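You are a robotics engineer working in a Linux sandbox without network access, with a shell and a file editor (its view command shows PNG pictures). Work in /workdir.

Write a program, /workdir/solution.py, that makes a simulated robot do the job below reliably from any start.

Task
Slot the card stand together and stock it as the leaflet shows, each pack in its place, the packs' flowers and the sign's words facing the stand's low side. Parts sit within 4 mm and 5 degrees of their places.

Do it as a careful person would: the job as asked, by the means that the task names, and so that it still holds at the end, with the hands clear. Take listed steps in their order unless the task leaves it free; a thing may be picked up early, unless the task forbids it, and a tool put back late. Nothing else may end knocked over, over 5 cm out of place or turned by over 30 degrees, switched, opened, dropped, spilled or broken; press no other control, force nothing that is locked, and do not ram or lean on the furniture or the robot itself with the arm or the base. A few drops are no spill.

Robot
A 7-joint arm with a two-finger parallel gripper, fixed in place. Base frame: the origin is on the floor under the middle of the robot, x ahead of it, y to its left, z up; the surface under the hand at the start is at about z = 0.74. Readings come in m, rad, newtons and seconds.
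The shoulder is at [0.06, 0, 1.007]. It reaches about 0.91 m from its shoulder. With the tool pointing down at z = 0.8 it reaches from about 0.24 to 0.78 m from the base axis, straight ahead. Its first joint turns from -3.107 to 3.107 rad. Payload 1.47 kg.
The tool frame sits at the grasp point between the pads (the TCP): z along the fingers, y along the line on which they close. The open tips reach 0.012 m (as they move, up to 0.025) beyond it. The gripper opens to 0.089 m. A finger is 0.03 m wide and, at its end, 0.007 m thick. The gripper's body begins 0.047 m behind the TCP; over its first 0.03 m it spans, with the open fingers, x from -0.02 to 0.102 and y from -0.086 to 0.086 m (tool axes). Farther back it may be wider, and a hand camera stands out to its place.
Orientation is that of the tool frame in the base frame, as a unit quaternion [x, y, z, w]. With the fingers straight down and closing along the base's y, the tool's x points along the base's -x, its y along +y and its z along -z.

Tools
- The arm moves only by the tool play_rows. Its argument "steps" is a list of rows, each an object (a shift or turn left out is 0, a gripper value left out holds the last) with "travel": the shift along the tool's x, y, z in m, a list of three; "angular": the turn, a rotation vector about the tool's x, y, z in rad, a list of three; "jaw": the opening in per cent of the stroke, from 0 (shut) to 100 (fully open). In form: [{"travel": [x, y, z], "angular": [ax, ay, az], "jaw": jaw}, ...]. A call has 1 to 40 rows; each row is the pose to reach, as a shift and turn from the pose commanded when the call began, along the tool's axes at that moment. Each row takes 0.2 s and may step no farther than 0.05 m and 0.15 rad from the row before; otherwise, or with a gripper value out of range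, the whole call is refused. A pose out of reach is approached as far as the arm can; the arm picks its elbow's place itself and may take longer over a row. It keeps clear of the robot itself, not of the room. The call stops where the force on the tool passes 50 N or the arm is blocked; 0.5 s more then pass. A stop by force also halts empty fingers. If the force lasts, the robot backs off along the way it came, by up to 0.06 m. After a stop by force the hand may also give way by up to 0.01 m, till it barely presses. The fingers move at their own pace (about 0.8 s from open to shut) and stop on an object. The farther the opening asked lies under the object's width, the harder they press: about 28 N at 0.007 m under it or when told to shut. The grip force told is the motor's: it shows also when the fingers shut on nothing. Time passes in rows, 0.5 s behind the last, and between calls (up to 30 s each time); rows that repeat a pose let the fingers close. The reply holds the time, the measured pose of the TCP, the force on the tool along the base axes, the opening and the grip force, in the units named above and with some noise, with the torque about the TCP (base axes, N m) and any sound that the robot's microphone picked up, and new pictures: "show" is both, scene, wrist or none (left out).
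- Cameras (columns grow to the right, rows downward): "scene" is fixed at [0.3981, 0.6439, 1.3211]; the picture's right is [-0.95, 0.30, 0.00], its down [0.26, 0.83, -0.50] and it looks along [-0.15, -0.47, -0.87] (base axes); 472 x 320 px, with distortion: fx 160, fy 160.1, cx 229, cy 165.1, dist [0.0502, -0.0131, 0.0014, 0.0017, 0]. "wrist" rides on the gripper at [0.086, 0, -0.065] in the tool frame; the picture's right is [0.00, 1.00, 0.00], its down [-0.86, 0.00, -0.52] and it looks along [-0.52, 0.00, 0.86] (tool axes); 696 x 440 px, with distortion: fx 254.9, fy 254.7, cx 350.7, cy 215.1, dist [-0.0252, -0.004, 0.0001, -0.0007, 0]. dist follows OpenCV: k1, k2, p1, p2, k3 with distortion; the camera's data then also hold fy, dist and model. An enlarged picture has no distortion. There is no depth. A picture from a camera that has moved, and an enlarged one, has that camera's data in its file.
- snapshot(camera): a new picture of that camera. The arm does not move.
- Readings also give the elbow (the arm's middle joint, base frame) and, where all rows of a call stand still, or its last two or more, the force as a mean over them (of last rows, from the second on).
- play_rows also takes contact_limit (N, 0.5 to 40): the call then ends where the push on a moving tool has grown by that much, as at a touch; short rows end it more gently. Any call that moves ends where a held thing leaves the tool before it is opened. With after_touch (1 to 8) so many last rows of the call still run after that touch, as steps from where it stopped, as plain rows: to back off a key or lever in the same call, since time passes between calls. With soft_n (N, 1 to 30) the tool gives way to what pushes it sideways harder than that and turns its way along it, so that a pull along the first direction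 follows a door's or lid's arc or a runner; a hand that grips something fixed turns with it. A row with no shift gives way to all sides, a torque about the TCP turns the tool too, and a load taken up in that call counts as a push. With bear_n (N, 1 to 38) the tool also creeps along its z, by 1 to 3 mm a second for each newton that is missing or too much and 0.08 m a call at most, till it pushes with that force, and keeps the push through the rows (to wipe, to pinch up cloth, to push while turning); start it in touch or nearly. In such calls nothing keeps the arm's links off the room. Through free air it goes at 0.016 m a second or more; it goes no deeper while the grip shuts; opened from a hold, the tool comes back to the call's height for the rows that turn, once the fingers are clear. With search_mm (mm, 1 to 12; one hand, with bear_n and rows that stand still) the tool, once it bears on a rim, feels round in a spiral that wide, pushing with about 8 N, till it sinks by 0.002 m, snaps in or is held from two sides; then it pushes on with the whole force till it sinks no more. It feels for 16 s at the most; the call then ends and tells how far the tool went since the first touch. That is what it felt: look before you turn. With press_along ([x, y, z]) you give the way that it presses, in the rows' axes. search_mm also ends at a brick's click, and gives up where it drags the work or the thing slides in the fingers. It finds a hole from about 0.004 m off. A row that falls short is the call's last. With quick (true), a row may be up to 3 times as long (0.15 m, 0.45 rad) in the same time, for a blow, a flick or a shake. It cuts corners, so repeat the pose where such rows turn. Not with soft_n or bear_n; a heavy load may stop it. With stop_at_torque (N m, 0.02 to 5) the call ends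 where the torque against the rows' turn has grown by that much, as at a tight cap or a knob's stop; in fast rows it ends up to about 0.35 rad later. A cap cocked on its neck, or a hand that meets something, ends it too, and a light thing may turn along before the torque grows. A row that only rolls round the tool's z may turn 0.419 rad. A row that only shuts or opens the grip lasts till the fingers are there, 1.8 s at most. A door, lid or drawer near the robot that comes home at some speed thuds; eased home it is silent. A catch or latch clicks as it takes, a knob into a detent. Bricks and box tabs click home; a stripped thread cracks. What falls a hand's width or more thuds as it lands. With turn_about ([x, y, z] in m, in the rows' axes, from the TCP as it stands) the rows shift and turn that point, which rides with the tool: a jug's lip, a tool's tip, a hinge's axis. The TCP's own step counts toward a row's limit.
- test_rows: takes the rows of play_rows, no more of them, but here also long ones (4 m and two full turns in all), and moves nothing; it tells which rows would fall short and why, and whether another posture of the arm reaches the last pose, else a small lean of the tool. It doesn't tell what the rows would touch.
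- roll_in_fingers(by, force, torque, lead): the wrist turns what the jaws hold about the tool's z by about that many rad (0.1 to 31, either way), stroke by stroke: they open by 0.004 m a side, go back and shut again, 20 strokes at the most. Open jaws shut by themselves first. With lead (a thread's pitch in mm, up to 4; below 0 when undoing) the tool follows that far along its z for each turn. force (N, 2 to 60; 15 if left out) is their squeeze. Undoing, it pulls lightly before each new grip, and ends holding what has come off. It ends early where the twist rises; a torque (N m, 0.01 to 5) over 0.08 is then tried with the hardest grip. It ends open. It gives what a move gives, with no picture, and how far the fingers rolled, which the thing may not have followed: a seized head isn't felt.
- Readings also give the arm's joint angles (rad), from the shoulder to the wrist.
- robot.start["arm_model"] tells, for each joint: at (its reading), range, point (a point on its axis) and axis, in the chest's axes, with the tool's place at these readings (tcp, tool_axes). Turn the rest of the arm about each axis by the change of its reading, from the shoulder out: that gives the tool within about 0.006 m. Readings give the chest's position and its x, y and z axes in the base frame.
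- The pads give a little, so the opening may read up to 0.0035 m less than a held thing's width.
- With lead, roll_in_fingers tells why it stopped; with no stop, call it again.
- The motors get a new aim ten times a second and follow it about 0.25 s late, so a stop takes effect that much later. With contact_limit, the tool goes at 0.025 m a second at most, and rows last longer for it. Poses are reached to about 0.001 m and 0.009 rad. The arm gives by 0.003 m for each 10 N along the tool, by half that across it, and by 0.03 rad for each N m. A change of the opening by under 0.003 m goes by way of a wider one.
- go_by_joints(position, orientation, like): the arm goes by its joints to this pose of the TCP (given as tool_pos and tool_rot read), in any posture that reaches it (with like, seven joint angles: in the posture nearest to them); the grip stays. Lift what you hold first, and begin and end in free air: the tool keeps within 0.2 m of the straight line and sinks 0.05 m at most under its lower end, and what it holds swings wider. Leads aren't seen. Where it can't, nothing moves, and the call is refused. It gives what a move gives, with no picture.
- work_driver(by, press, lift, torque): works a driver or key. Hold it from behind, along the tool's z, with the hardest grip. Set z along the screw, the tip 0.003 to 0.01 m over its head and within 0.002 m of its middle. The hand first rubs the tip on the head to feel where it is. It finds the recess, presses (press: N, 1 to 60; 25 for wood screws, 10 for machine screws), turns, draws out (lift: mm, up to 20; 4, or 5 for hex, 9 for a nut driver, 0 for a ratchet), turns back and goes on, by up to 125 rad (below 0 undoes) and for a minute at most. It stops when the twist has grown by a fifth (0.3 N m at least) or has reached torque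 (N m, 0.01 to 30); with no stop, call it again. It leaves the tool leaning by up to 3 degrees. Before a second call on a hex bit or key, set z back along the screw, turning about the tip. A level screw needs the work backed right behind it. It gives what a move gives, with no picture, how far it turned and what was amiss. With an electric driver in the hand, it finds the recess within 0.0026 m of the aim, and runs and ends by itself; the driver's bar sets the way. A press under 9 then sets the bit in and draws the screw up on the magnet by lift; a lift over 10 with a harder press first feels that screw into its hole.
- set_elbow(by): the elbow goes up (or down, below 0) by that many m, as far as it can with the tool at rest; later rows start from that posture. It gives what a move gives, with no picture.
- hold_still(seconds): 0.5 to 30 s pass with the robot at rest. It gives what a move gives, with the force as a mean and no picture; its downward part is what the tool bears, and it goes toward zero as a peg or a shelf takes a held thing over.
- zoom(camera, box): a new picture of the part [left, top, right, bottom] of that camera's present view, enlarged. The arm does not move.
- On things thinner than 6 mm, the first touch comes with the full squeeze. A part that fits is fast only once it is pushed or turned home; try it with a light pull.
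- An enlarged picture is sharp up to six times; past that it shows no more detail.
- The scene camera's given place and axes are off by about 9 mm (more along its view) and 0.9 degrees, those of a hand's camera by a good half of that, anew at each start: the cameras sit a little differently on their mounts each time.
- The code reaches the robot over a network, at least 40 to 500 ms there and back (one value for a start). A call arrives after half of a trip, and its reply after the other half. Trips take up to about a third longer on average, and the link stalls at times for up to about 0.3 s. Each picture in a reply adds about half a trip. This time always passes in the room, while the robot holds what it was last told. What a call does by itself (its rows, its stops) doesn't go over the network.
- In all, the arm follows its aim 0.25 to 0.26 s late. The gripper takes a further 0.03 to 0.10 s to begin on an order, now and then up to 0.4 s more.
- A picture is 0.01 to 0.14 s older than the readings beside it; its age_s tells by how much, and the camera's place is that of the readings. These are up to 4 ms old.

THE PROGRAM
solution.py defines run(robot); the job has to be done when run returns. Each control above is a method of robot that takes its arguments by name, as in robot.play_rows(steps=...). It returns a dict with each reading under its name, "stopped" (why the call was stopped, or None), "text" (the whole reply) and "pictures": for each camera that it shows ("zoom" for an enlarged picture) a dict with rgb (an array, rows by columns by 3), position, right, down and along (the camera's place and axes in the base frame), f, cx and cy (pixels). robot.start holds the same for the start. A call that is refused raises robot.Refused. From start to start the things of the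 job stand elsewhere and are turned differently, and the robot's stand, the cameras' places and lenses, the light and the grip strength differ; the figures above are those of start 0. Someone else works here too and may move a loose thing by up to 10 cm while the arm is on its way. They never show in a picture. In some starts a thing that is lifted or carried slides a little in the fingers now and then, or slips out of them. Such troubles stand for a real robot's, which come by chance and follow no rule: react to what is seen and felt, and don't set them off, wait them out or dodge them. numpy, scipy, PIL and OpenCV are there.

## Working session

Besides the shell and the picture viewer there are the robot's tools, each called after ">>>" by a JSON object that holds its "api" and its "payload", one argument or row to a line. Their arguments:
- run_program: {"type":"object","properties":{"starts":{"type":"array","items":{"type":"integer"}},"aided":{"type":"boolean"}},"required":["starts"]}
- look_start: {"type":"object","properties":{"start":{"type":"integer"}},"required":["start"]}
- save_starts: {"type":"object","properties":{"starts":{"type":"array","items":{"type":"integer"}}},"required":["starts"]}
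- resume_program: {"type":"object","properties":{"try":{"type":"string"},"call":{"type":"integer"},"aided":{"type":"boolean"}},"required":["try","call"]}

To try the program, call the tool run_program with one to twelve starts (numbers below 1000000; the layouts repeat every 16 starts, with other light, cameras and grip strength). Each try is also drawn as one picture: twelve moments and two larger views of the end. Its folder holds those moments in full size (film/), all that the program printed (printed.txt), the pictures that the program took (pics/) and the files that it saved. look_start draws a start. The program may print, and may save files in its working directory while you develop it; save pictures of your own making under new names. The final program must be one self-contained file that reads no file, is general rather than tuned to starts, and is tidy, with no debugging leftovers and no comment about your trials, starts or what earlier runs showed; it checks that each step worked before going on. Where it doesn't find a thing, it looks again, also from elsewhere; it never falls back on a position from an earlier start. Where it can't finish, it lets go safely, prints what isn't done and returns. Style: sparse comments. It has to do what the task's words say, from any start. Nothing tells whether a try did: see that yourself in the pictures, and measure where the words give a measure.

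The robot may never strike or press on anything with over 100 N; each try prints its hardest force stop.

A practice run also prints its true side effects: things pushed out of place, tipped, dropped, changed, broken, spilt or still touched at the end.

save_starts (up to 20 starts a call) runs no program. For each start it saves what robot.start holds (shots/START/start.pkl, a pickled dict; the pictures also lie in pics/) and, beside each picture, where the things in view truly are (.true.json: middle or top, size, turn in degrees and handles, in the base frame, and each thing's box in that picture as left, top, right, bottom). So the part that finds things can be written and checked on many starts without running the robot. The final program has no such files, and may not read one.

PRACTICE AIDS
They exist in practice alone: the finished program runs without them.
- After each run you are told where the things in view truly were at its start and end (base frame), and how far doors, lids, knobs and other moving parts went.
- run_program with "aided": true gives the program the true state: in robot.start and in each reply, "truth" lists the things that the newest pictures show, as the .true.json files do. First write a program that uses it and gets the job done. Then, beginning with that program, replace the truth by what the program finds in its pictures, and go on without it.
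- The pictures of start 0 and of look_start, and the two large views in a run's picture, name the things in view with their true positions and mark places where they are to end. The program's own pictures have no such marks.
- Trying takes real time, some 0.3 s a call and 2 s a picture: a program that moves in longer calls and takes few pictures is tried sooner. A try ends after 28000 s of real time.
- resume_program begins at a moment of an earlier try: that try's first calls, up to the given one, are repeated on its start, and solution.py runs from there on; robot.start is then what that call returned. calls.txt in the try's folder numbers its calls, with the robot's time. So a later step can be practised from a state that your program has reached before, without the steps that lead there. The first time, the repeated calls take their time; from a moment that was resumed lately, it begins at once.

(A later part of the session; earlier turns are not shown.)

View /tmp/m.png

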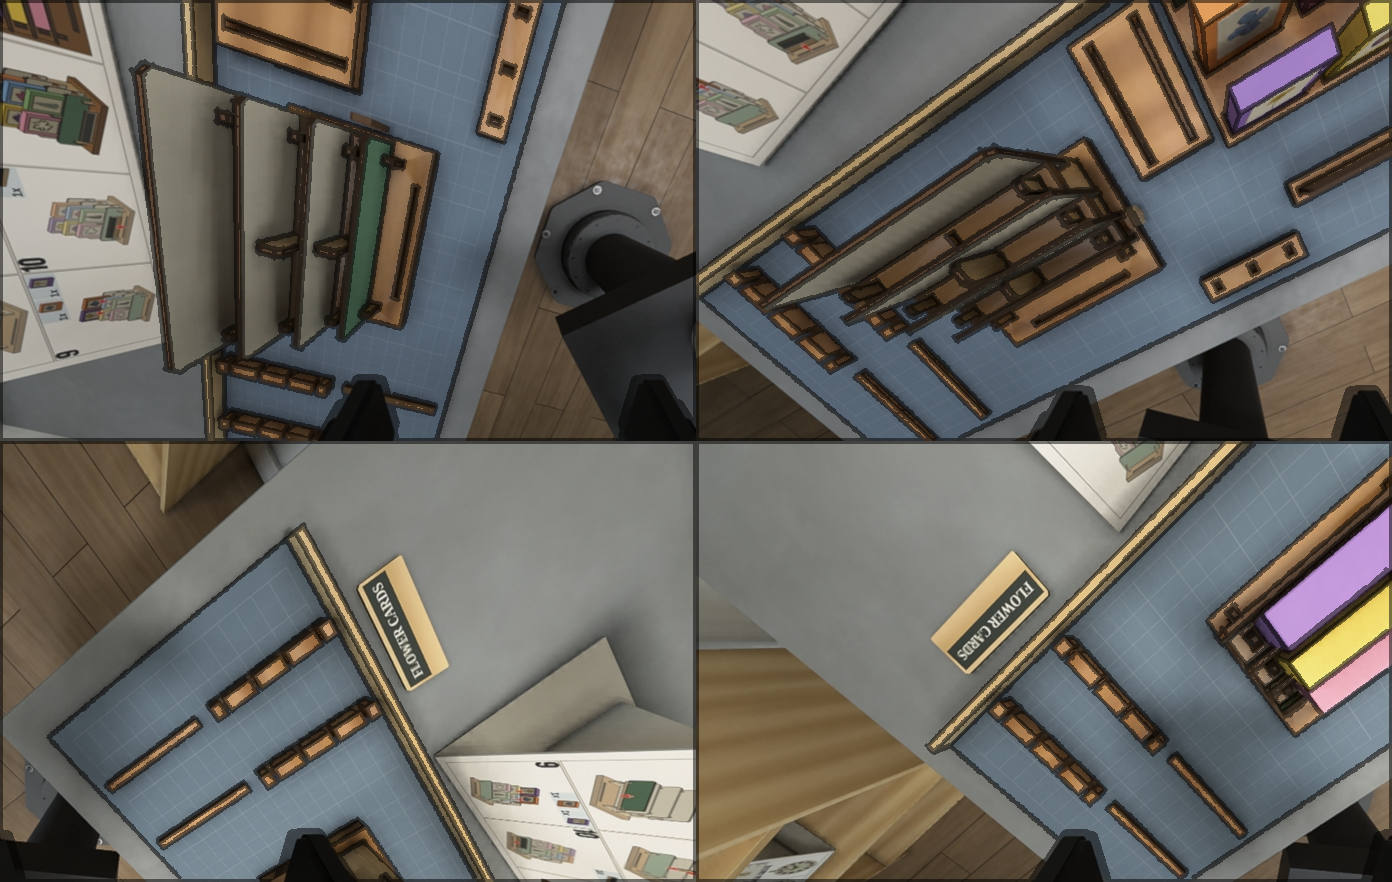

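```bash
cd /workdir && wc -l src/*.py && cat src/a_geom.py src/b_vision.py
```

```text
  313 src/a_geom.py
  419 src/b_vision.py
  187 src/c_arm.py
   91 src/d_plan.py
  260 src/e_scene.py
  161 src/f_grasp.py
  497 src/g_job.py
 1928 total
"""Slots the card stand together and stocks it, in the leaflet's order.

Parts are found and measured by fitting their edge models to hand camera pictures.
Lengths are in mm. Stand axes: x from the low side to the back, y to the left, z up.
"""
from copy import copy
from dataclasses import dataclass, replace
from functools import lru_cache
from itertools import islice, product

import cv2
import numpy as np
from scipy.optimize import least_squares, linear_sum_assignment
from scipy.spatial.transform import Rotation

X, Y, Z = np.eye(3)


# ---------------------------------------------------------------- poses

def pose(at=(0, 0, 0), turn=(0, 0, 0)):
    T = np.eye(4)
    T[:3, :3] = cv2.Rodrigues(np.array(turn, float))[0]
    T[:3, 3] = at
    return T


def frame(at, x, y, z):
    return pose(at, Rotation.from_matrix(np.column_stack([x, y, z])).as_rotvec())


def inverse(T):
    return np.linalg.inv(T)


def apply(T, points):
    return points @ T[:3, :3].T + T[:3, 3]


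def turn_of(T):
    return Rotation.from_matrix(T[:3, :3]).as_rotvec()


def yaw_of(T):
    return np.arctan2(T[1, 0] - T[0, 1], T[0, 0] + T[1, 1])


def shifted(T, by):
    return pose(by) @ T


def norm(v):
    return np.linalg.norm(v, axis=-1)


def unit(v):
    return v / np.maximum(norm(v), 1e-9)[..., None]


def wrap(angle):
    return (angle + np.pi) % (2 * np.pi) - np.pi


def apart(A, B):
    return norm(A[:3, 3] - B[:3, 3]), norm(turn_of(inverse(A) @ B))


def angle_between(a, b):
    return np.arccos(np.clip(a @ b, -1, 1))


def turning(a, b):
    """The shortest turn that takes one direction to the other."""
    axis = np.cross(a, b)
    return pose(turn=unit(axis if norm(axis) > 1e-6 else np.cross(a, (1, 1e-3, 0))) * angle_between(a, b))


def between(A, B, share):
    way = inverse(A) @ B
    return A @ pose(way[:3, 3] * share, turn_of(way) * share)


HALF_TURN = pose(turn=np.pi * Z)
FLIPS = [pose(), HALF_TURN, pose(turn=np.pi * X), pose(turn=np.pi * Y)]


# ---------------------------------------------------------------- the kit

class Shape:
    """A flat part: an outline with holes, drawn in two axes and extruded along the third."""

    GRID, MARGIN = 4, 30

    def __init__(self, name, axes, span, outline, holes=(), symmetric=True):
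        self.name, self.symmetric, self.span = name, symmetric, span
        self.basis = np.array([{'x': X, 'y': Y, 'z': Z}[a] for a in axes])
        self.loops = [np.array(outline, float)] + [np.array(h[::-1], float) for h in holes]
        self.low = np.append(self.loops[0].min(0), span[0])
        self.high = np.append(self.loops[0].max(0), span[1])
        self.corners = np.array([[*p, s] for p in outline for s in span]) @ self.basis
        self.middle = (self.low + self.high) / 2 @ self.basis
        self.size = (self.high - self.low) @ self.basis
        self.radius = norm(self.size) / 2
        self._make_distance_map()
        self._make_edge_points()

    def _make_distance_map(self):
        self.origin = self.low[:2] - self.MARGIN
        columns, rows = ((self.high[:2] + self.MARGIN - self.origin) * self.GRID).astype(int)
        solid = np.zeros((rows, columns), np.uint8)
        cv2.fillPoly(solid, [np.round((p - self.origin) * self.GRID).astype(np.int32)
                             for p in self.loops], 1)
        self.map = (cv2.distanceTransform(1 - solid, cv2.DIST_L2, 5)
                    - cv2.distanceTransform(solid, cv2.DIST_L2, 5) + solid) / self.GRID
        balance = np.argwhere(solid).mean(0)[::-1] / self.GRID + self.origin
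        self.centroid = np.append(balance, np.mean(self.span)) @ self.basis

    def _make_edge_points(self):
        edges = []
        for loop in self.loops:
            ring = np.column_stack([loop, np.zeros(len(loop))])
            ahead = np.roll(ring, -1, 0)
            outward = np.cross(unit(ahead - ring), Z)
            for a, b, n, before in zip(ring, ahead, outward, np.roll(outward, 1, 0)):
                for level, face in zip(self.span, (-Z, Z)):
                    edges.append((a + level * Z, b + level * Z, n, face, loop is self.loops[0]))
                if np.cross(before, n)[2] > 0:
                    edges.append((a + self.span[0] * Z, a + self.span[1] * Z, before, n,
                                  loop is self.loops[0]))
        self.long_edges = [e[:2] @ self.basis for e in edges if norm(e[1] - e[0]) > 25]
        rows = []
        for a, b, first, second, outer in edges:
            length = norm(b - a)
            count = int(np.ceil(min(length / 1.2, 3 + length / 5)))
            for s in (np.arange(count) + 0.5) / count:
                rows.append([*(a + s * (b - a)), *unit(b - a), *first, *second, outer])
        rows = np.array(rows)
        self.points, self.tangents, self.first, self.second = (
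            rows[:, i:i + 3] @ self.basis for i in (0, 3, 6, 9))
        self.outer = rows[:, 12] > 0

    def _planar_distance(self, q):
        cell = np.rint((q[..., :2] - self.origin) * self.GRID).astype(int)
        rows, columns = self.map.shape
        return self.map[cell[..., 1].clip(0, rows - 1), cell[..., 0].clip(0, columns - 1)]

    def distance(self, points):
        q = points @ self.basis.T
        a = self._planar_distance(q)
        b = np.maximum(self.span[0] - q[..., 2], q[..., 2] - self.span[1])
        return np.where((a > 0) & (b > 0), np.hypot(a, b), np.maximum(a, b))

    def hides(self, points, eye):
        q = points @ self.basis.T
        way = eye @ self.basis.T - q + 1e-9
        a, b = (self.low + 0.15 - q) / way, (self.high - 0.15 - q) / way
        enter = np.maximum(np.minimum(a, b).max(1), 0)
        leave = np.minimum(np.maximum(a, b).min(1), 1)
        hit = enter < leave
        s = enter[hit, None] + (leave - enter)[hit, None] * np.linspace(0, 1, 24)
        inside = self._planar_distance(q[hit, None] + s[..., None] * way[hit, None]) < -0.1
        hit[hit] = inside.any(1)
        return hit


def rectangle(width, height, x=0.0, y=0.0):
    return [(x + i * width / 2, y + j * height / 2) for i, j in ((-1, -1), (1, -1), (1, 1), (-1, 1))]


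def mirrored(half):
    return half + [(-a, b) for a, b in half[::-1]]


def crest(right, left, top, bevel):
    return [(right, top - bevel), (right - bevel, top), (left + bevel, top), (left, top - bevel)]


def rack(top, outline, slots=()):
    return Shape('rack', 'xyz', (MAT_TOP, top), outline, slots)


def side_outline():
    line = [(-52, 0), (52, 0)] + crest(52, 41.25, 102, 1.5) + [(41.25, 88)]
    for middle, step, slot in ((26, 102, 58), (0, 72, 28), (-26, 42, 28)):
        tread = crest(middle + 10.75, middle - 10.75, step, 1.5)
        tab = [(middle + 5, step)] + crest(middle + 5, middle - 5, step + 33, 2) + [(middle - 5, step)]
        line += [(middle + 10.75, step - 14)] + tread[:2] + tab + tread[2:] + [(middle - 10.75, slot)]
    return line + [(-41.25, 28)] + crest(-41.25, -52, 42, 1.5)


def panel_outline(height):
    notch = [(77.65, 0), (80.15, 2.5), (80.15, 10), (86.85, 10), (86.85, 2.5), (89.35, 0)]
    return mirrored(notch + [(100, 0), (100, height - 5), (95, height)])


FOOT = Shape('foot', 'xyz', (0, 16), rectangle(146, 210, -9),
             [rectangle(105, 7, 0, 83.5), rectangle(105, 7, 0, -83.5), rectangle(5, 133, -69)],
             symmetric=False)
SIDE = Shape('side', 'xzy', (-3, 3), side_outline(), symmetric=False)
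SHELF = Shape('shelf', 'xyz', (0, 9), rectangle(20.6, 196),
              [rectangle(11, 7, 0, y) for y in (-83.5, 0, 83.5)])
TALL_PANEL = Shape('tall panel', 'yzx', (-2, 2), panel_outline(91))
LOW_PANEL = Shape('low panel', 'yzx', (-2, 2), panel_outline(61))
DIVIDER = Shape('divider', 'xzy', (-3, 3),
                mirrored([(3.5, 0), (5, 1.5), (5, 9), (9.5, 9), (9.5, 54), (5.5, 58)]))
PACK = Shape('pack', 'yzx', (-9, 9), rectangle(74, 105, 0, 52.5), symmetric=False)
SIGN = Shape('sign', 'yzx', (-2, 2), mirrored([(66, 0), (66, 42), (63, 45)]), symmetric=False)

MAT_TOP, TABLE_TOP = -1.5, -11.0  # from the underside of the foot's model
BOARD = Shape('board', 'xyz', (TABLE_TOP, MAT_TOP), rectangle(322, 840, -4))
COMB_SLOTS, COMBS = (13, 50, 87, 124), (230, 330)
COMB = [(138, 18)] + [(x + 2.7 * side, z) for x in COMB_SLOTS[::-1]
                      for side, z in ((1, 18), (1, 1), (-1, 1), (-1, 18))] + [(-1, 18), (-1, MAT_TOP), (138, MAT_TOP)]
RACKS = [rack(20, rectangle(8, 840, 151)),
         rack(14, rectangle(144, 187, 64.8, -319.5),
              [rectangle(20.6, 77, x, y) for x in (9.8, 64.8, 119.8) for y in (-272, -367)]),
         rack(18, rectangle(122, 80, 68, -175), [rectangle(108, 7.5, 68, y) for y in (-152, -198)]),
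         rack(12, rectangle(24, 148, -78.2, -339), [rectangle(5.2, 134, -78.2, -339)]),
         rack(10, rectangle(28, 120, -131.2, -195), [rectangle(11.3, 7.3, -131.2, y) for y in (-150, -195, -240)]),
         *(rack(6, rectangle(130, 10, -85, y)) for y in COMBS),
         *(Shape('rack', 'xzy', (y - 8, y + 8), COMB) for y in COMBS)]


@dataclass(eq=False)
class Body:
    shape: Shape
    pose: np.ndarray
    colour: str = ''
    support: float = 0.0
    riders: tuple = ()

    @property
    def middle(self):
        return apply(self.pose, self.shape.middle)

    @property
    def corners(self):
        return apply(self.pose, self.shape.corners)

    @property
    def points(self):
        return apply(self.pose, self.shape.points)

    def distance(self, points):
        return self.shape.distance(apply(inverse(self.pose), points))

    @property
    def twins(self):
        """Its models that are turned over and yet look the same."""
        return [self.flipped(flip) for flip in FLIPS[:4 if self.shape is SHELF else 1 + self.shape.symmetric]]

    def flipped(self, flip):
        return replace(self, pose=self.pose @ pose(self.shape.middle) @ flip @ pose(-self.shape.middle))


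def in_sight(points, eye, bodies):
    seen = np.ones(len(points), bool)
    for body in bodies:
        if seen.any():
            back = inverse(body.pose)
            seen[seen] = ~body.shape.hides(apply(back, points[seen]), apply(back, eye))
    return seen


# ---------------------------------------------------------------- the hand

FULL_GAP = 88.9
CAMERA = frame((86, 0, -65), Y, (-0.856, 0, -0.517), (-0.517, 0, 0.856))
CLEAR_RAY = unit(np.array([-0.28, 0, 0.96]))
FINGER_BLOCKS = [((-12, 12), (0, 6.5), (-3, 0)), ((-15.5, 15.5), (0, 6.5), (-39, -3)),
                 ((-8, 8), (6, 13), (-39, -7)), ((-13, 13), (2, 17), (-50, -39)),
                 ((-13, 13), (2, 26), (-70, -53)), ((-8, 8), (4, 38), (-70, -57)),
                 ((-8, 8), (38, 51), (-75, -60))]
BODY_BLOCKS = [((-25, 25), (-48, 48), (-80, -47)), ((-37, 37), (-48, 48), (-160, -80)),
               ((-66, -36), (-16, 16), (-120, -78)), ((70, 108), (-22, 22), (-98, -62))]
WRIST_BLOCK = ((-48, 48), (-48, 48), (-300, -160))
PAD = np.array([(x, 0, z) for x in np.arange(-15, 16) for z in np.arange(-30, 1) if abs(x) <= 12 - z], float)


def tip_reach(gap):
    return np.sqrt(55 ** 2 - (gap / 2 - 9) ** 2) - 29.5


def block_points(block, spacing):
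    axes = [np.linspace(a, b, int((b - a) / spacing) + 2) for a, b in block]
    points = np.stack(np.meshgrid(*axes), -1).reshape(-1, 3)
    return points[((points == points.min(0)) | (points == points.max(0))).any(1)]


def finger_blocks(gap, spacing):
    return [(block_points(block, spacing) + (0, gap / 2, tip_reach(gap))) * (1, side, 1)
            for block in FINGER_BLOCKS for side in (1, -1)]


@lru_cache(maxsize=64)
def hand_points(gap):
    return np.vstack(finger_blocks(gap, 4) + [block_points(b, 7) for b in BODY_BLOCKS]
                     + [block_points(WRIST_BLOCK, 14)])


def hand_at(at, camera_side, lean):
    """Tool pose that points down, leaning away from the camera's side by so many degrees."""
    c, s = np.cos(np.radians(lean)), np.sin(np.radians(lean))
    x, z = camera_side * c + Z * s, camera_side * s - Z * c
    return frame(at, x, np.cross(z, x), z)


def heading(angle):
    return np.array([np.cos(angle), np.sin(angle), 0.0])


def viewpoint(target, camera_side, lean, distance):
    return hand_at(target, camera_side, lean) @ pose(-CAMERA[:3, 3] - distance * CLEAR_RAY)


# ---------------------------------------------------------------- vision

LENS_SPREAD = np.array([6, 6, 12, 0.01, 0.01, 0.01, 0.001])


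def smooth(image, sigma):
    return cv2.GaussianBlur(image, (0, 0), sigma)


def edge_map(rgb, valid):
    """Edges of about equal weight, as doubled gradient angles in two channels."""
    soft = smooth(rgb, 0.8)
    gx, gy = (cv2.Sobel(soft, cv2.CV_32F, *d, scale=1 / 8) for d in ((1, 0), (0, 1)))
    ones = np.ones(3, np.float32)
    xx, yy, xy = (gx * gx) @ ones, (gy * gy) @ ones, (gx * gy) @ ones
    weight = valid / (0.6 * (xx + yy) + 0.6 * smooth(xx + yy, 1.5) + 25)
    return np.dstack([(xx - yy) * weight, 2 * xy * weight]).astype(np.float32)


class Lens:
    """What the hand camera's given place and focal length are off by."""

    def __init__(self):
        self.correct(np.zeros(7))

    def correct(self, error):
        self.error, self.pose, self.stretch = error, pose(error[:3], error[3:6]), 1 + error[6]


class View:
    def __init__(self, picture, gap, lens):
        self.rgb = picture['rgb'].astype(np.float32)
        self.given = frame(np.array(picture['position']) * 1000,
                           picture['right'], picture['down'], picture['along'])
        self.tool = self.given @ inverse(CAMERA)
        self.given_f = picture['f']
        self.centre = np.array([picture['cx'], picture['cy']]) - 0.5
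        self.size = np.array(self.rgb.shape[1::-1])
        self.lens = lens
        self.free = self._free_of_fingers(gap)
        self._edges = {}

    @property
    def pose(self):
        return self.given @ self.lens.pose

    @property
    def eye(self):
        return self.pose[:3, 3]

    @property
    def f(self):
        return self.given_f * self.lens.stretch

    def _free_of_fingers(self, gap):
        free = np.zeros(self.rgb.shape[:2], np.uint8)
        free[3:-3, 3:-3] = 1
        rim = 1.0 if self.lens.error.any() else 10.0
        for block in finger_blocks(gap, 99) + [block_points(BODY_BLOCKS[0], 99)]:
            hull = cv2.convexHull(self.project(apply(self.tool, block)).clip(-9999, 9999).astype(np.int32))
            cv2.fillConvexPoly(free, hull, 0)
            cv2.polylines(free, [hull], True, 0, int(rim * self.f / 50) + 1)
        return free

    def local(self, points):
        return (points - self.eye) @ self.pose[:3, :3]

    def project(self, points):
        q = self.local(points)
        return self.centre + self.f * q[..., :2] / np.maximum(q[..., 2:], 1.0)

    def lift_to(self, pixels, heights):
        rays = np.insert((pixels - self.centre) / self.f, 2, 1, axis=-1) @ self.pose[:3, :3].T
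        return self.eye + rays * ((heights - self.eye[2]) / rays[..., 2])[..., None]
< truncated lines 399-467 >
...ts
            to_eye = unit(apply(inverse(member.pose), view.eye) - shape.points)
            facing = np.maximum((to_eye * shape.first).sum(1), (to_eye * shape.second).sum(1))
            keep = (facing > 0.08) & (world[:, 2] > floor)
            keep[keep] = view.sees(world[keep], [member] + [b for b in others if b is not member])
            into = inverse(body.pose) @ member.pose
            rows.append((apply(into, shape.points[keep]), shape.tangents[keep] @ into[:3, :3].T,
                         np.where(shape.outer[keep], 1.0, 0.15)))
        self.points, self.tangents, self.weights = map(np.concatenate, zip(*rows))

    def scores(self, poses, blur):
        pick = slice(None, None, len(self.points) // 250 + 1)
        return len(self.points) * np.concatenate(
            [self.view.match(self.points[pick], self.tangents[pick], poses[i:i + 2000], blur)
             for i in range(0, len(poses), 2000)])

    def measure(self, T, reach):
        """Pixel misfits, their weights, and their derivatives by the body's and the lens's errors."""
        view = self.view
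        world = apply(T, self.points)
        q, pixels = view.local(world), view.project(world)
        normals = unit(view.project(world + self.tangents @ T[:3, :3].T) - pixels)[:, ::-1] * (1, -1)
        scale = view.f / np.maximum(q[:, 2], 20)
        window = (reach * scale).clip(1.0, 25)
        misfit, contrast = view.nearest_edges(pixels, normals, window)
        slant = (normals * q[:, :2]).sum(1) / q[:, 2]
        pull = scale[:, None] * np.column_stack([normals, -slant])
        on_body = pull @ view.pose[:3, :3].T @ T[:3, :3]
        slopes = np.column_stack([on_body, np.cross(self.points, on_body),
                                  -pull, -np.cross(q, pull), view.f * slant])
        clear = ((contrast - 3) / 6).clip(0, 1)
        spread = 0.6 + 0.15 * scale
        weights = self.weights * clear / spread ** 2 / (1 + (2 * misfit / window) ** 2) ** 2
        hits = clear * (abs(misfit) < 0.6 + 0.45 * scale)
        return misfit, weights, slopes, hits


def sightings_of(body, views, others, floor):
    found = [Sighting(body, view, others, floor) for view in views]
    return [s for s in found if len(s.points) >= 8]


def perturbed(T, twists, pivot):
    moves = np.tile(np.eye(4), (len(twists), 1, 1))
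    moves[:, :3, :3] = Rotation.from_rotvec(twists[:, 3:]).as_matrix()
    moves[:, :3, 3] = twists[:, :3] + pivot - moves[:, :3, :3] @ pivot
    return T @ moves


def search(body, views, others, spread, floor=-np.inf, pivot=np.zeros(3), count=700, seeds=None):
    """Moves the body to the pose within about the spread whose edges match best."""
    sightings = sightings_of(body, views, others, floor)
    if not sightings:
        return
    random = np.random.default_rng(0)
    spread = np.array(spread, float)
    best, blur = np.zeros((1, 6)) if seeds is None else seeds, spread[:3].max() / 3
    for share in (1, 0.35, 0.12) if seeds is None else (1, 1, 0.35, 0.12):
        twists = best[random.integers(len(best), size=count)] + random.normal(size=(count, 6)) * spread * share
        twists = np.vstack([best, twists])
        poses = perturbed(body.pose, twists, pivot)
        order = np.argsort(-sum(s.scores(poses, blur * share ** 0.7) for s in sightings))
        best = twists[order[:count // 60]]
    body.pose = poses[order[0]]


def fit(body, views, others, spread, floor=-np.inf, pivot=np.zeros(3), prior=None,
        reaches=(1.5, 1.0, 0.7, 0.5, 0.5)):
    """Refines the body's pose and notes what share of its edges the views bear out."""
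    prior = body.pose if prior is None else prior
    about = np.eye(6)
    about[:3, 3:] = np.cross(pivot, np.eye(3))
    stiffness = about.T @ np.diag(1 / np.array(spread, float) ** 2) @ about
    sightings = sightings_of(body, views, others, floor)
    body.support = 0.0
    if not sightings:
        return body.support
    for reach in reaches:
        misfit, weights, slopes, hits = map(
            np.concatenate, zip(*(s.measure(body.pose, reach) for s in sightings)))
        slopes, off = slopes[:, :6], inverse(prior) @ body.pose
        step = np.linalg.solve(slopes.T * weights @ slopes + stiffness,
                               slopes.T @ (weights * misfit) - stiffness @ np.r_[off[:3, 3], turn_of(off)])
        body.pose = body.pose @ pose(step[:3], step[3:])
    shares = np.concatenate([s.weights for s in sightings])
    body.support = hits @ shares / (shares.sum() + 2 * len(views) + 2)
    return body.support


def reconcile(lens, body, views, poses):
    """Sets the lens's errors and the body's pose so as to explain the pose that each view gave."""
    corners, first = body.shape.corners, body.pose
    seen = [view.project(apply(T, corners)) for view, T in zip(views, poses)]

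    def misfit(x):
        lens.correct(x[:7].copy())
        body.pose = first @ pose(x[7:10], x[10:])
        return np.r_[np.ravel([view.project(body.corners) for view in views]) - np.ravel(seen),
                     0.1 * x[:7] / LENS_SPREAD]

    misfit(least_squares(misfit, np.zeros(13), x_scale='jac').x)


def calibrate(lens, bodies, views, floors, reaches):
    """Fits the lens's errors together with the poses of bodies that stand upright."""
    count = len(bodies)
    stiffness = 1 / np.r_[np.tile([20, 20, 20, 0.01, 0.01, 0.1], count), LENS_SPREAD] ** 2
    for reach in reaches:
        matrix, pull = np.diag(stiffness), np.zeros(6 * count + 7)
        pull[-7:] = -stiffness[-7:] * lens.error
        for k, (body, floor) in enumerate(zip(bodies, floors)):
            index = np.r_[6 * k:6 * k + 6, -7:0]
            pull[index[3:5]] = stiffness[3:5] * np.cross(Z, body.pose[2, :3])[:2]
            for sighting in sightings_of(body, views, bodies, floor):
                misfit, weights, slopes, _ = sighting.measure(body.pose, reach)
                weights = weights / max(1.0, reach) ** 2
                matrix[np.ix_(index, index)] += slopes.T * weights @ slopes
                pull[index] += slopes.T @ (weights * misfit)
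        step = np.linalg.solve(matrix, pull)
        for k, body in enumerate(bodies):
            body.pose = body.pose @ pose(step[6 * k:6 * k + 3], step[6 * k + 3:6 * k + 6])
        lens.correct(lens.error + step[-7:])


class EdgeField:
    """Edges on which several views agree, sampled on level planes over a patch of the table."""

    CELL = 2.0

    def __init__(self, views, patch, half_sizes):
        self.views = views
        self.origin = patch @ pose((-half_sizes[0], -half_sizes[1], 0))
        self.cells = tuple(int(2 * h / self.CELL) for h in half_sizes)
        self._levels = {}

    def level(self, height):
        if height not in self._levels:
            self._levels[height] = self._gather(height)
        return self._levels[height]

    def _gather(self, height):
        fine = (self.cells[0] * 2, self.cells[1] * 2)
        grid = np.meshgrid(*(np.arange(n, dtype=np.float32) * self.CELL for n in self.cells))
        total = np.zeros((4, *self.cells[::-1]), np.float32)
        for view in self.views:
            plane = inverse(view.pose) @ self.origin @ pose(height * Z)
            lens = np.array([[view.f, 0, view.centre[0]], [0, view.f, view.centre[1]], [0, 0, 1]])
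            warp = lens @ (plane[:3][:, [0, 1, 3]] * (self.CELL / 2, self.CELL / 2, 1))
            valid = cv2.warpPerspective(view.free, warp, fine, flags=cv2.WARP_INVERSE_MAP)
            x, y, w, h = cv2.boundingRect(valid[::2, ::2].copy())
            if min(w, h) < 4:
                continue
            crop = np.s_[y:y + h, x:x + w]
            rgb = cv2.warpPerspective(view.rgb, warp @ [[1, 0, 2 * x], [0, 1, 2 * y], [0, 0, 1]],
                                      (2 * w, 2 * h), flags=cv2.WARP_INVERSE_MAP | cv2.INTER_LINEAR,
                                      borderMode=cv2.BORDER_REPLICATE)
            valid = valid[2 * y:2 * (y + h), 2 * x:2 * (x + w)]
            e = (smooth(edge_map(rgb, valid), 1.0) * valid[..., None])[::2, ::2]
            eye = apply(inverse(self.origin), view.eye)
            dx, dy = grid[0][crop] - float(eye[0]), grid[1][crop] - float(eye[1])
            upright = (e[..., 0] * (dy * dy - dx * dx) - e[..., 1] * 2 * dx * dy) / (dx * dx + dy * dy + 900)
            total[:, y:y + h, x:x + w] += (e[..., 0], e[..., 1], upright, valid[::2, ::2])
        return total[:3] / (total[3] + 1)

    def candidates(self, shape, rest, floor, count):
        """The best matching poses of a shape that rests so on the table, at any place and yaw."""
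        points, tangents = apply(rest, shape.points), shape.tangents @ rest[:3, :3].T
        up = np.maximum(shape.first @ rest[2, :3], shape.second @ rest[2, :3]) > 0.9
        upright = (abs(tangents[:, 2]) > 0.9) & (np.ptp(points[:, 2]) > 30)
        use = np.flatnonzero((up | upright) & (points[:, 2] > floor))
        use = use[np.linspace(0, len(use) - 1, min(len(use), 90)).astype(int)]
        heights = np.where(upright, np.round(points[:, 2] / 15 - 0.2) * 15, np.round(points[:, 2]))
        levels = [self.level(heights[i]) for i in use]
        pad = int(norm(points[:, :2]).max() / self.CELL) + 2
        columns, rows = self.cells
        best, best_yaw = np.zeros((2, rows, columns), np.float32)
        full = np.pi if shape in (PACK, SIGN) or shape.symmetric else 2 * np.pi
        full = full if rest[2, 2] > 0.9 else 2 * np.pi
        for yaw in np.linspace(0, full, int(full * pad / 1.5), endpoint=False):
            turn = pose(turn=yaw * Z)
            offsets = pad - np.rint(apply(turn, points[use]) / self.CELL).astype(int)
            score = np.zeros((rows + 2 * pad, columns + 2 * pad), np.float32)
            for (i, j, _), t, level in zip(offsets, apply(turn, tangents[use]), levels):
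                score[j:j + rows, i:i + columns] += level[2] if abs(t[2]) > 0.9 else cv2.addWeighted(
                    level[0], t[1] ** 2 - t[0] ** 2, level[1], -2 * t[0] * t[1], 0)
            score = score[pad:-pad, pad:-pad]
            best_yaw[score > best] = yaw
            np.maximum(best, score, out=best)
        js, is_ = np.nonzero((best == cv2.dilate(best, np.ones((7, 7), np.uint8))) & (best > 0))
        order = np.argsort(-best[js, is_])[:count]
        return [self.origin @ pose((i * self.CELL, j * self.CELL, 0), best_yaw[j, i] * Z) @ rest
                for i, j in zip(is_[order], js[order])]


def lines_in_space(views, heights, longest, within):
    """Straight edges that several views agree on, as pairs of ends, the surest first."""
    detector, found = cv2.createLineSegmentDetector(), []
    shares = np.linspace(0.05, 0.95, 7, dtype=np.float32)[:, None]
    for view in views:
        segments = [detector.detect(view.rgb[..., channel].astype(np.uint8))[0] for channel in (0, 2)]
        a, b = np.concatenate([s for s in segments if s is not None]).reshape(-1, 2, 2).transpose(1, 0, 2)
        strength = view.edge_along(a[:, None] + shares * (b - a)[:, None], unit(b - a)[:, None], 1).mean(1)
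        merit = strength * (strength > 0.3) * norm(b - a) * within(view.lift_to((a + b) / 2, heights[0]))
        for k in np.argsort(-merit)[:min(70, (merit > 6).sum())]:
            ends = [view.lift_to(end, heights) for end in (a[k], b[k])]
            i, j = np.nonzero(norm(ends[0][:, None] - ends[1]) < longest)
            score = np.zeros(len(i))
            for other in sorted(views, key=lambda v: norm(v.eye - ends[0][0]))[:6]:
                if other is not view:
                    p, q = other.project(ends[0])[i, None], other.project(ends[1])[j, None]
                    score += other.edge_along(p + shares * (q - p), unit(q - p), 1).mean(1).clip(0) ** 2
            if len(score) and score.max() > 0.35:
                best = score.argmax()
                found.append((score[best] * merit[k] ** 0.5, ends[0][i[best]], ends[1][j[best]]))
    return [np.array(line[1:]) for line in sorted(found, key=lambda line: -line[0])]


def poses_along(shape, line, views, floor, count):
    """The best matching poses, with scores, that lay one of the shape's edges on the line."""
    poses = []
    for (p, q), edge, order in product((line, line[::-1]), shape.long_edges, (1, -1)):
        a, b = edge[::order]
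        if norm(b - a) > 0.8 * norm(q - p):
            twists = np.outer(np.radians(np.arange(0, 360, 6)), np.r_[0, 0, 0, unit(b - a)])
            poses.append(perturbed(pose(p) @ turning(unit(b - a), unit(q - p)) @ pose(-a), twists, a))
    poses = np.concatenate(poses or [np.zeros((0, 4, 4))])
    poses = poses[(poses[:, 2, :3] @ shape.corners.T).min(1) + poses[:, 2, 3] > floor]
    if not len(poses):
        return []
    pick = np.flatnonzero(shape.outer)[::shape.outer.sum() // 60 + 1]
    scores = sum(view.match(shape.points[pick], shape.tangents[pick], poses, 2.5)
                 for view in sorted(views, key=lambda v: norm(v.eye - line[0]))[:5])
    return [(scores[k], poses[k]) for k in np.argsort(-scores)[:count]]


class Watch:
    """A close-up of a part's corner as it was grasped, which tells later whether it has slid."""

    def __init__(self, body, view, others, axis):
        self.in_hand, self.axis = inverse(view.tool) @ body.pose, axis
        self.sighting = Sighting(body, view, others)
        self.misfit, _, _, hits = self.sighting.measure(body.pose, 0.5)
        self.clear = hits > 0.9
        self.width = body.shape.size @ axis

    def has_slid(self, view, others):
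        sighting, T = copy(self.sighting), view.tool @ self.in_hand
        sighting.view = view
        if not self.clear.any():
            return False
        misfit, weights, slopes, _ = sighting.measure(T, 0.5)
        watched = self.clear & view.sees(apply(T, sighting.points), others)
        drift = (misfit - self.misfit) / norm(slopes[:, :3])
        across = watched & (abs(sighting.tangents @ self.axis) > 0.9)
        if across.sum() > 2 and ((abs(drift) < 0.3) & (weights > 0))[across].mean() < 0.4:
            return True
        outward = drift * np.sign(slopes[:, :3] @ self.axis * (sighting.points @ self.axis))
        flanks = [watched & ~across & (weights > 0) & (side * sighting.points @ self.axis > 0.49 * self.width)
                  for side in (1, -1)]
        return (min(flank.sum() for flank in flanks) > 3
                and abs(sum(np.median(outward[flank]) for flank in flanks)) > 0.17 + 0.007 * self.width)


def colours_on(body, points, normal, view, others):
    """Colours of those points of one face that the view shows and does not overexpose."""
    world = apply(body.pose, points)
    seen = view.sees(world, [b for b in others if b is not body])
    seen &= unit(view.eye - world) @ body.pose[:3, :3] @ normal > 0.2
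    colours = view.rgb[view.cell(view.project(world[seen]))]
    return colours[colours.max(1) < 250]


def tint_of(rgb):
    """Colour without brightness, as a complex number whose angle is the hue."""
    return np.log(rgb + 8) @ np.exp(2j * np.pi / 3 * np.arange(3))
```

```bash
cd /workdir && cat src/c_arm.py src/d_plan.py
```

```text
# ---------------------------------------------------------------- the arm

class Setback(Exception):
    """A step did not work out."""


class Kinematics:
    def __init__(self, start):
        model, chest = start['arm_model'], np.array(start['chest position'])
        self.rest = np.array(model['at'])
        self.axes = unit(np.array(model['axis']))
        self.points = (np.array(model['point']) + chest) * 1000
        self.tool = frame((np.array(model['tcp']) + chest) * 1000, *model['tool_axes'])
        self.low, self.high = np.array(model['range']).T + [[0.04], [-0.04]]
        self.low[1] = -0.9  # keeps the elbow off the robot's body
        self.shoulder = self.points[0]

    def bearing(self, point):
        return np.arctan2(*(point - self.shoulder)[1::-1])

    def swing(self, T):
        """How far the camera's side is turned from pointing away from the robot."""
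        return wrap(np.arctan2(T[1, 0] + T[0, 1], T[0, 0] - T[1, 1]) - self.bearing(T[:3, 3]))

    def _forward(self, joints):
        T, axes, points = np.eye(4), [], []
        for axis, point, angle in zip(self.axes, self.points, joints - self.rest):
            axes.append(T[:3, :3] @ axis)
            points.append(apply(T, point))
            link = pose(turn=axis * angle)
            link[:3, 3] = point - link[:3, :3] @ point
            T = T @ link
        T = T @ self.tool
        return T, np.vstack([np.cross(axes, T[:3, 3] - points).T / 300, np.transpose(axes)])

    def solve(self, T, bent_back=False):
        """Joint angles with the elbow up that reach the pose, or None."""
        joints = np.array([self.bearing(T[:3, 3]), 0.3, 0, 1.8, 0, 1.0, -self.swing(T)])
        ease, low = np.array([1, 1, 0.3, 1, 1, 1, 1]), self.low.copy()
        if bent_back:
            joints[5] = -0.6
        else:
            low[5] = 0.3
        for _ in range(70):
            reached, slopes = self._forward(joints)
            error = np.r_[(T - reached)[:3, 3] / 300, turn_of(T @ inverse(reached))]
            if norm(error) < 1e-3:
                return joints
            slopes = slopes * ease
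            step = ease * (slopes.T @ np.linalg.solve(slopes @ slopes.T + 2e-3 * np.eye(6), error))
            joints = np.clip(joints + step / max(1, 2 * norm(step)), low, self.high)
        return None

    def posture(self, T):
        joints = self.solve(T)
        return self.solve(T, bent_back=True) if joints is None else joints

    def reaches(self, *poses):
        return all(self.posture(T) is not None for T in poses)

    def reaches_easily(self, *poses):
        return all(self.solve(T) is not None for T in poses)


class Arm:
    def __init__(self, robot):
        self.robot, self.reply = robot, robot.start
        self.kinematics = Kinematics(robot.start)
        self.lens = Lens()
        self.camera = robot.start['pictures']['wrist']
        self.biases = []
        self._view_of(self.camera)
        self.aim, self.doubt = self.pose, 1.0

    def _read_pose(self):
        return pose(np.array(self.reply['tool_pos']) * 1000,
                    Rotation.from_quat(self.reply['tool_rot']).as_rotvec())

    @property
    def pose(self):
        """The tool's pose, reckoned like the places of the hand camera."""
        read, bias = self._read_pose(), np.mean(self.biases[-12:], axis=0)
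        T = pose(turn=bias[3:]) @ read
        T[:3, 3] = read[:3, 3] + bias[:3]
        return T

    @property
    def gap(self):
        return self.reply['finger_gap'] * 1000

    def _view_of(self, picture):
        view, read = View(picture, self.gap, self.lens), self._read_pose()
        self.biases.append(np.r_[(view.tool - read)[:3, 3], turn_of(view.tool @ inverse(read))])
        return view

    def picture(self, points=None, margin=8.0):
        """An enlarged picture that takes in as many of the points as the camera does."""
        size = np.array(self.camera['rgb'].shape[1::-1])
        low, high = np.zeros(2), size
        if points is not None:
            q = apply(inverse(self.pose @ CAMERA @ self.lens.pose), points)
            depth = np.maximum(q[:, 2:], 30)
            pixels = (self.camera['cx'], self.camera['cy']) + self.camera['f'] * q[:, :2] / depth
            rim = margin * self.camera['f'] / depth
            low, high = (pixels - rim).min(0).clip(0, size), (pixels + rim).max(0).clip(0, size)
            half = np.maximum(high - low, size / 6) / 2
            middle = ((low + high) / 2).clip(half, size - half)
            low, high = middle - half, middle + half
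        reply = self.robot.zoom(camera='wrist', box=[int(v) for v in (*low, *high)])
        return self._view_of(reply['pictures']['zoom'])

    def _note_aim(self, aim, drift, scatter):
        """Keeps track of the commanded pose, round which the tool's true place scatters."""
        distance, angle = apart(aim, self.pose)
        self.doubt += drift ** 2
        gain = self.doubt / (self.doubt + scatter ** 2) if distance < 8 else 1.0
        self.doubt = gain * scatter ** 2
        self.aim = between(aim, self.pose, 0.6 if angle < 0.004 else 1.0)
        self.aim[:3, 3] = between(aim, self.pose, gain)[:3, 3]

    def move(self, *waypoints, pace=40.0, gap=None, limit=None, rest=2):
        """Passes through the poses at so many mm a row; tells whether it got to the end."""
        path = [self.aim]
        for goal in waypoints:
            count = int(max(np.divide(apart(path[-1], goal), (pace, 0.13)))) + 1
            path += [between(path[-1], goal, k / count) for k in range(1, count + 1)]
        length = apart(path[0], path[-1])[0]
        path += path[-1:] * rest
        jaw = {} if gap is None else {'jaw': float(np.clip(100 * gap / FULL_GAP, 0, 100))}
        options = {} if limit is None else {'contact_limit': limit}
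        while len(path) > 1:
            back, rows = inverse(path[0]), []
            for T in path[1:41]:
                rows.append({'travel': ((back @ T)[:3, 3] / 1000).tolist(),
                             'angular': turn_of(back @ T).tolist(), **jaw})
                if norm(rows[-1]['angular']) > 2.9:
                    break
            self.reply = self.robot.play_rows(steps=rows, **options)
            if self.reply['stopped'] or np.dot(apart(self.pose, path[len(rows)]), (1, 100)) > 12:
                passed = [between(a, b, k / 8) for a, b in zip(path, path[1:]) for k in range(9)]
                self._note_aim(min(passed, key=lambda T: np.dot(apart(T, self.pose), (1, 100))), 1, 0.5)
                return False
            path = path[len(rows):]
        if waypoints:
            self._note_aim(path[0], 0.08 + 0.002 * length, 0.45 + 0.04 * min(pace, length))
        return True

    def set_gap(self, gap):
        self.move(gap=gap, rest=2)

    def is_contorted(self):
        joints = self.kinematics.solve(self.aim)
        return joints is None or (abs(joints - self.reply['joint angles']) > [0.7] * 4 + [1.3] * 3).any()

    def take_posture(self, goal):
        joints = self.kinematics.posture(goal)
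        if joints is None:
            return False
        try:
            self.reply = self.robot.go_by_joints(
                position=(goal[:3, 3] / 1000).tolist(), like=joints.tolist(),
                orientation=Rotation.from_matrix(goal[:3, :3]).as_quat().tolist())
        except self.robot.Refused:
            return False
        self._note_aim(goal, 2, 2)
        return not self.reply['stopped']

    def arc_to(self, end, up):
        """Poses round the robot that keep the wrist in its range and this tool axis near upright."""
        k, begin = self.kinematics, self.aim
        tilts = [Rotation.align_vectors(T[:3, :3] @ up, Z)[0].as_rotvec() for T in (begin, end)]
        upright, last_upright = (pose(turn=-tilt) @ T for tilt, T in zip(tilts, (begin, end)))
        wrist = self.reply['joint angles'][6]
        round_base = wrap(k.bearing(end[:3, 3]) - k.bearing(begin[:3, 3]))
        spin = round_base + k.swing(end) + wrist - wrap(k.swing(begin) + wrist)
        spin += wrap(yaw_of(last_upright @ inverse(upright)) - spin)
        first = begin[:3, 3] - k.shoulder
        last = apply(pose(turn=-round_base * Z), end[:3, 3] - k.shoulder)
        count = int(max(apart(begin, end)[0] / 36, abs(spin) / 0.24)) + 1
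        poses = []
        for s in np.linspace(0, 1, count + 1):
            T = pose(turn=(1 - s) * tilts[0] + s * tilts[1]) @ pose(turn=s * spin * Z) @ upright
            T[:3, 3] = k.shoulder + apply(pose(turn=s * round_base * Z), first + s * (last - first))
            poses.append(T)
        return poses


# ---------------------------------------------------------------- the leaflet

@dataclass
class Grip:
    """How an upright part is held for fitting, in its own axes."""
    tip: tuple
    camera_side: np.ndarray
    leans: tuple
    slack: float
    watched: list

    @property
    def axis(self):
        return abs(np.cross(self.camera_side, Z))

    def mirrored(self):
        flip = np.array([1, -1, 1])
        return replace(self, tip=self.tip * flip, camera_side=self.camera_side * flip, watched=self.watched * flip)

    def tool(self, lean, width):
        return hand_at(self.tip, self.camera_side, lean) @ pose(-tip_reach(width) * Z)


@dataclass
class Step:
    """A part's seat in the stand, and the offsets from it that the part passes on its way in.

    At the height `mouth` it enters a slot without a bevel, and at `halt` it is checked for having
    caught at one end. Where the hand has no room to go all the way, it is let go at the height
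    `drop`, bowed forward by `bow` degrees.
    """
    name: str
    shape: Shape
    seat: tuple
    way: list
    colour: str = ''
    mouth: float = np.inf
    halt: float = 0.0
    drop: float = 0.0
    bow: float = 0.0
    part: Body = None
    misses: int = 0

    def seat_on(self, foot):
        return foot.pose @ pose(self.seat + SLOT_FLOOR * Z)

    def pose_at(self, foot, height, nudge=(0, 0)):
        *sideways, heights = np.array(self.way[::-1]).T
        offset = np.add(nudge, [np.interp(height, heights, values) for values in sideways])
        pivot = pose((4 if self.shape is SIGN else 11) * Z)
        bowed = pivot @ pose(turn=-np.radians(self.bow) * Y) @ inverse(pivot)
        return self.seat_on(foot) @ pose((*offset, height)) @ bowed

    def is_seated(self, foot):
        seat = Body(self.shape, self.seat_on(foot))
        twin = min(self.part.twins, key=lambda body: apart(body.pose, seat.pose)[1])
        off, turn = twin.middle - seat.middle, apart(twin.pose, seat.pose)[1]
        return (norm(off) < 3.3 and off[2] < 2.2 and turn < np.radians(4.5)
                and norm(twin.corners - seat.corners).max() < 5.5)


SLOT_FLOOR = 2.5
GRIPS = {SIDE: Grip((26, 0, 89), X, (0, 10), 8, [(50, 0, 102), (52, 0, 0)]),
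         SHELF: Grip((0, 0, 0), Y, (15, 7), 9, [(0, 90, 9)]),
         TALL_PANEL: Grip((0, 0, 73), Y, (25, 35, 10, 40), 8, [(0, 93, 91)]),
         LOW_PANEL: Grip((0, 0, 50), Y, (0, 8), 3, [(0, -90, 61)]),
         DIVIDER: Grip((-7.5, 0, 44), X, (8, 0), 6, [(9.5, 0, 40)]),
         PACK: Grip((0, 5, 80), -Y, (0, 15, 30, 40), 7, [(0, -33, 105)]),
         SIGN: Grip((0, 54, 32), -Y, (40,), 3, [(0, -60, 45)])}
HUES = {'pink': -10, 'green': 80, 'yellow': 49, 'blue': -150, 'purple': -68, 'orange': 33}
TIERS = (('front', 'pink', 'green'), ('middle', 'yellow', 'blue'), ('back', 'purple', 'orange'))


def leaflet():
    steps = [Step(f'{name} side', SIDE, (0, y, 0), [(0, 0, 21)], mouth=13.5)
             for name, y in (('left', 83.5), ('right', -83.5))]
    tiers = [(name, colours, 26 * i - 26, 30 * i + 42) for i, (name, *colours) in enumerate(TIERS)]
    steps += [Step(f'{name} shelf', SHELF, (x, 0, z), [(0, 0, 38)], halt=28) for name, _, x, z in tiers]
    for name, _, x, z in tiers:
        way = [(2, 0, 28)] if name == 'back' else [(-2.5, 0, 57), (-1.5, 0, 50), (0, 0, 42), (0.4, 0, 36), (0.4, 0, 28)]
        steps.append(Step(f'{name} tall panel', TALL_PANEL, (x + 13, 0, z - 23.3), way + [(0, 0, 20)]))
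    steps.append(Step('low panel', LOW_PANEL, (-39, 0, 18.7), [(-2, 0, 28), (0, 0, 20)], drop=10, bow=2.5))
    steps += [Step(f'{name} divider', DIVIDER, (x, 0, z + 0.5), [(-2, 0, 50), (0, 0, 36), (0, 0, 14)])
              for name, _, x, z in tiers]
    for _, colours, x, z in tiers:
        steps += [Step(f'{colour} pack', PACK, (x, 41.75 * side, z + 9),
                       [(-2.5, 2.5 * side, 42), (0, -0.8 * side, 34)], colour)
                  for colour, side in zip(colours, (1, -1))]
    return steps + [Step('sign', SIGN, (-69, 0, 0), [(0, 0, 21)], mouth=13.5, drop=10, bow=3.5)]
```

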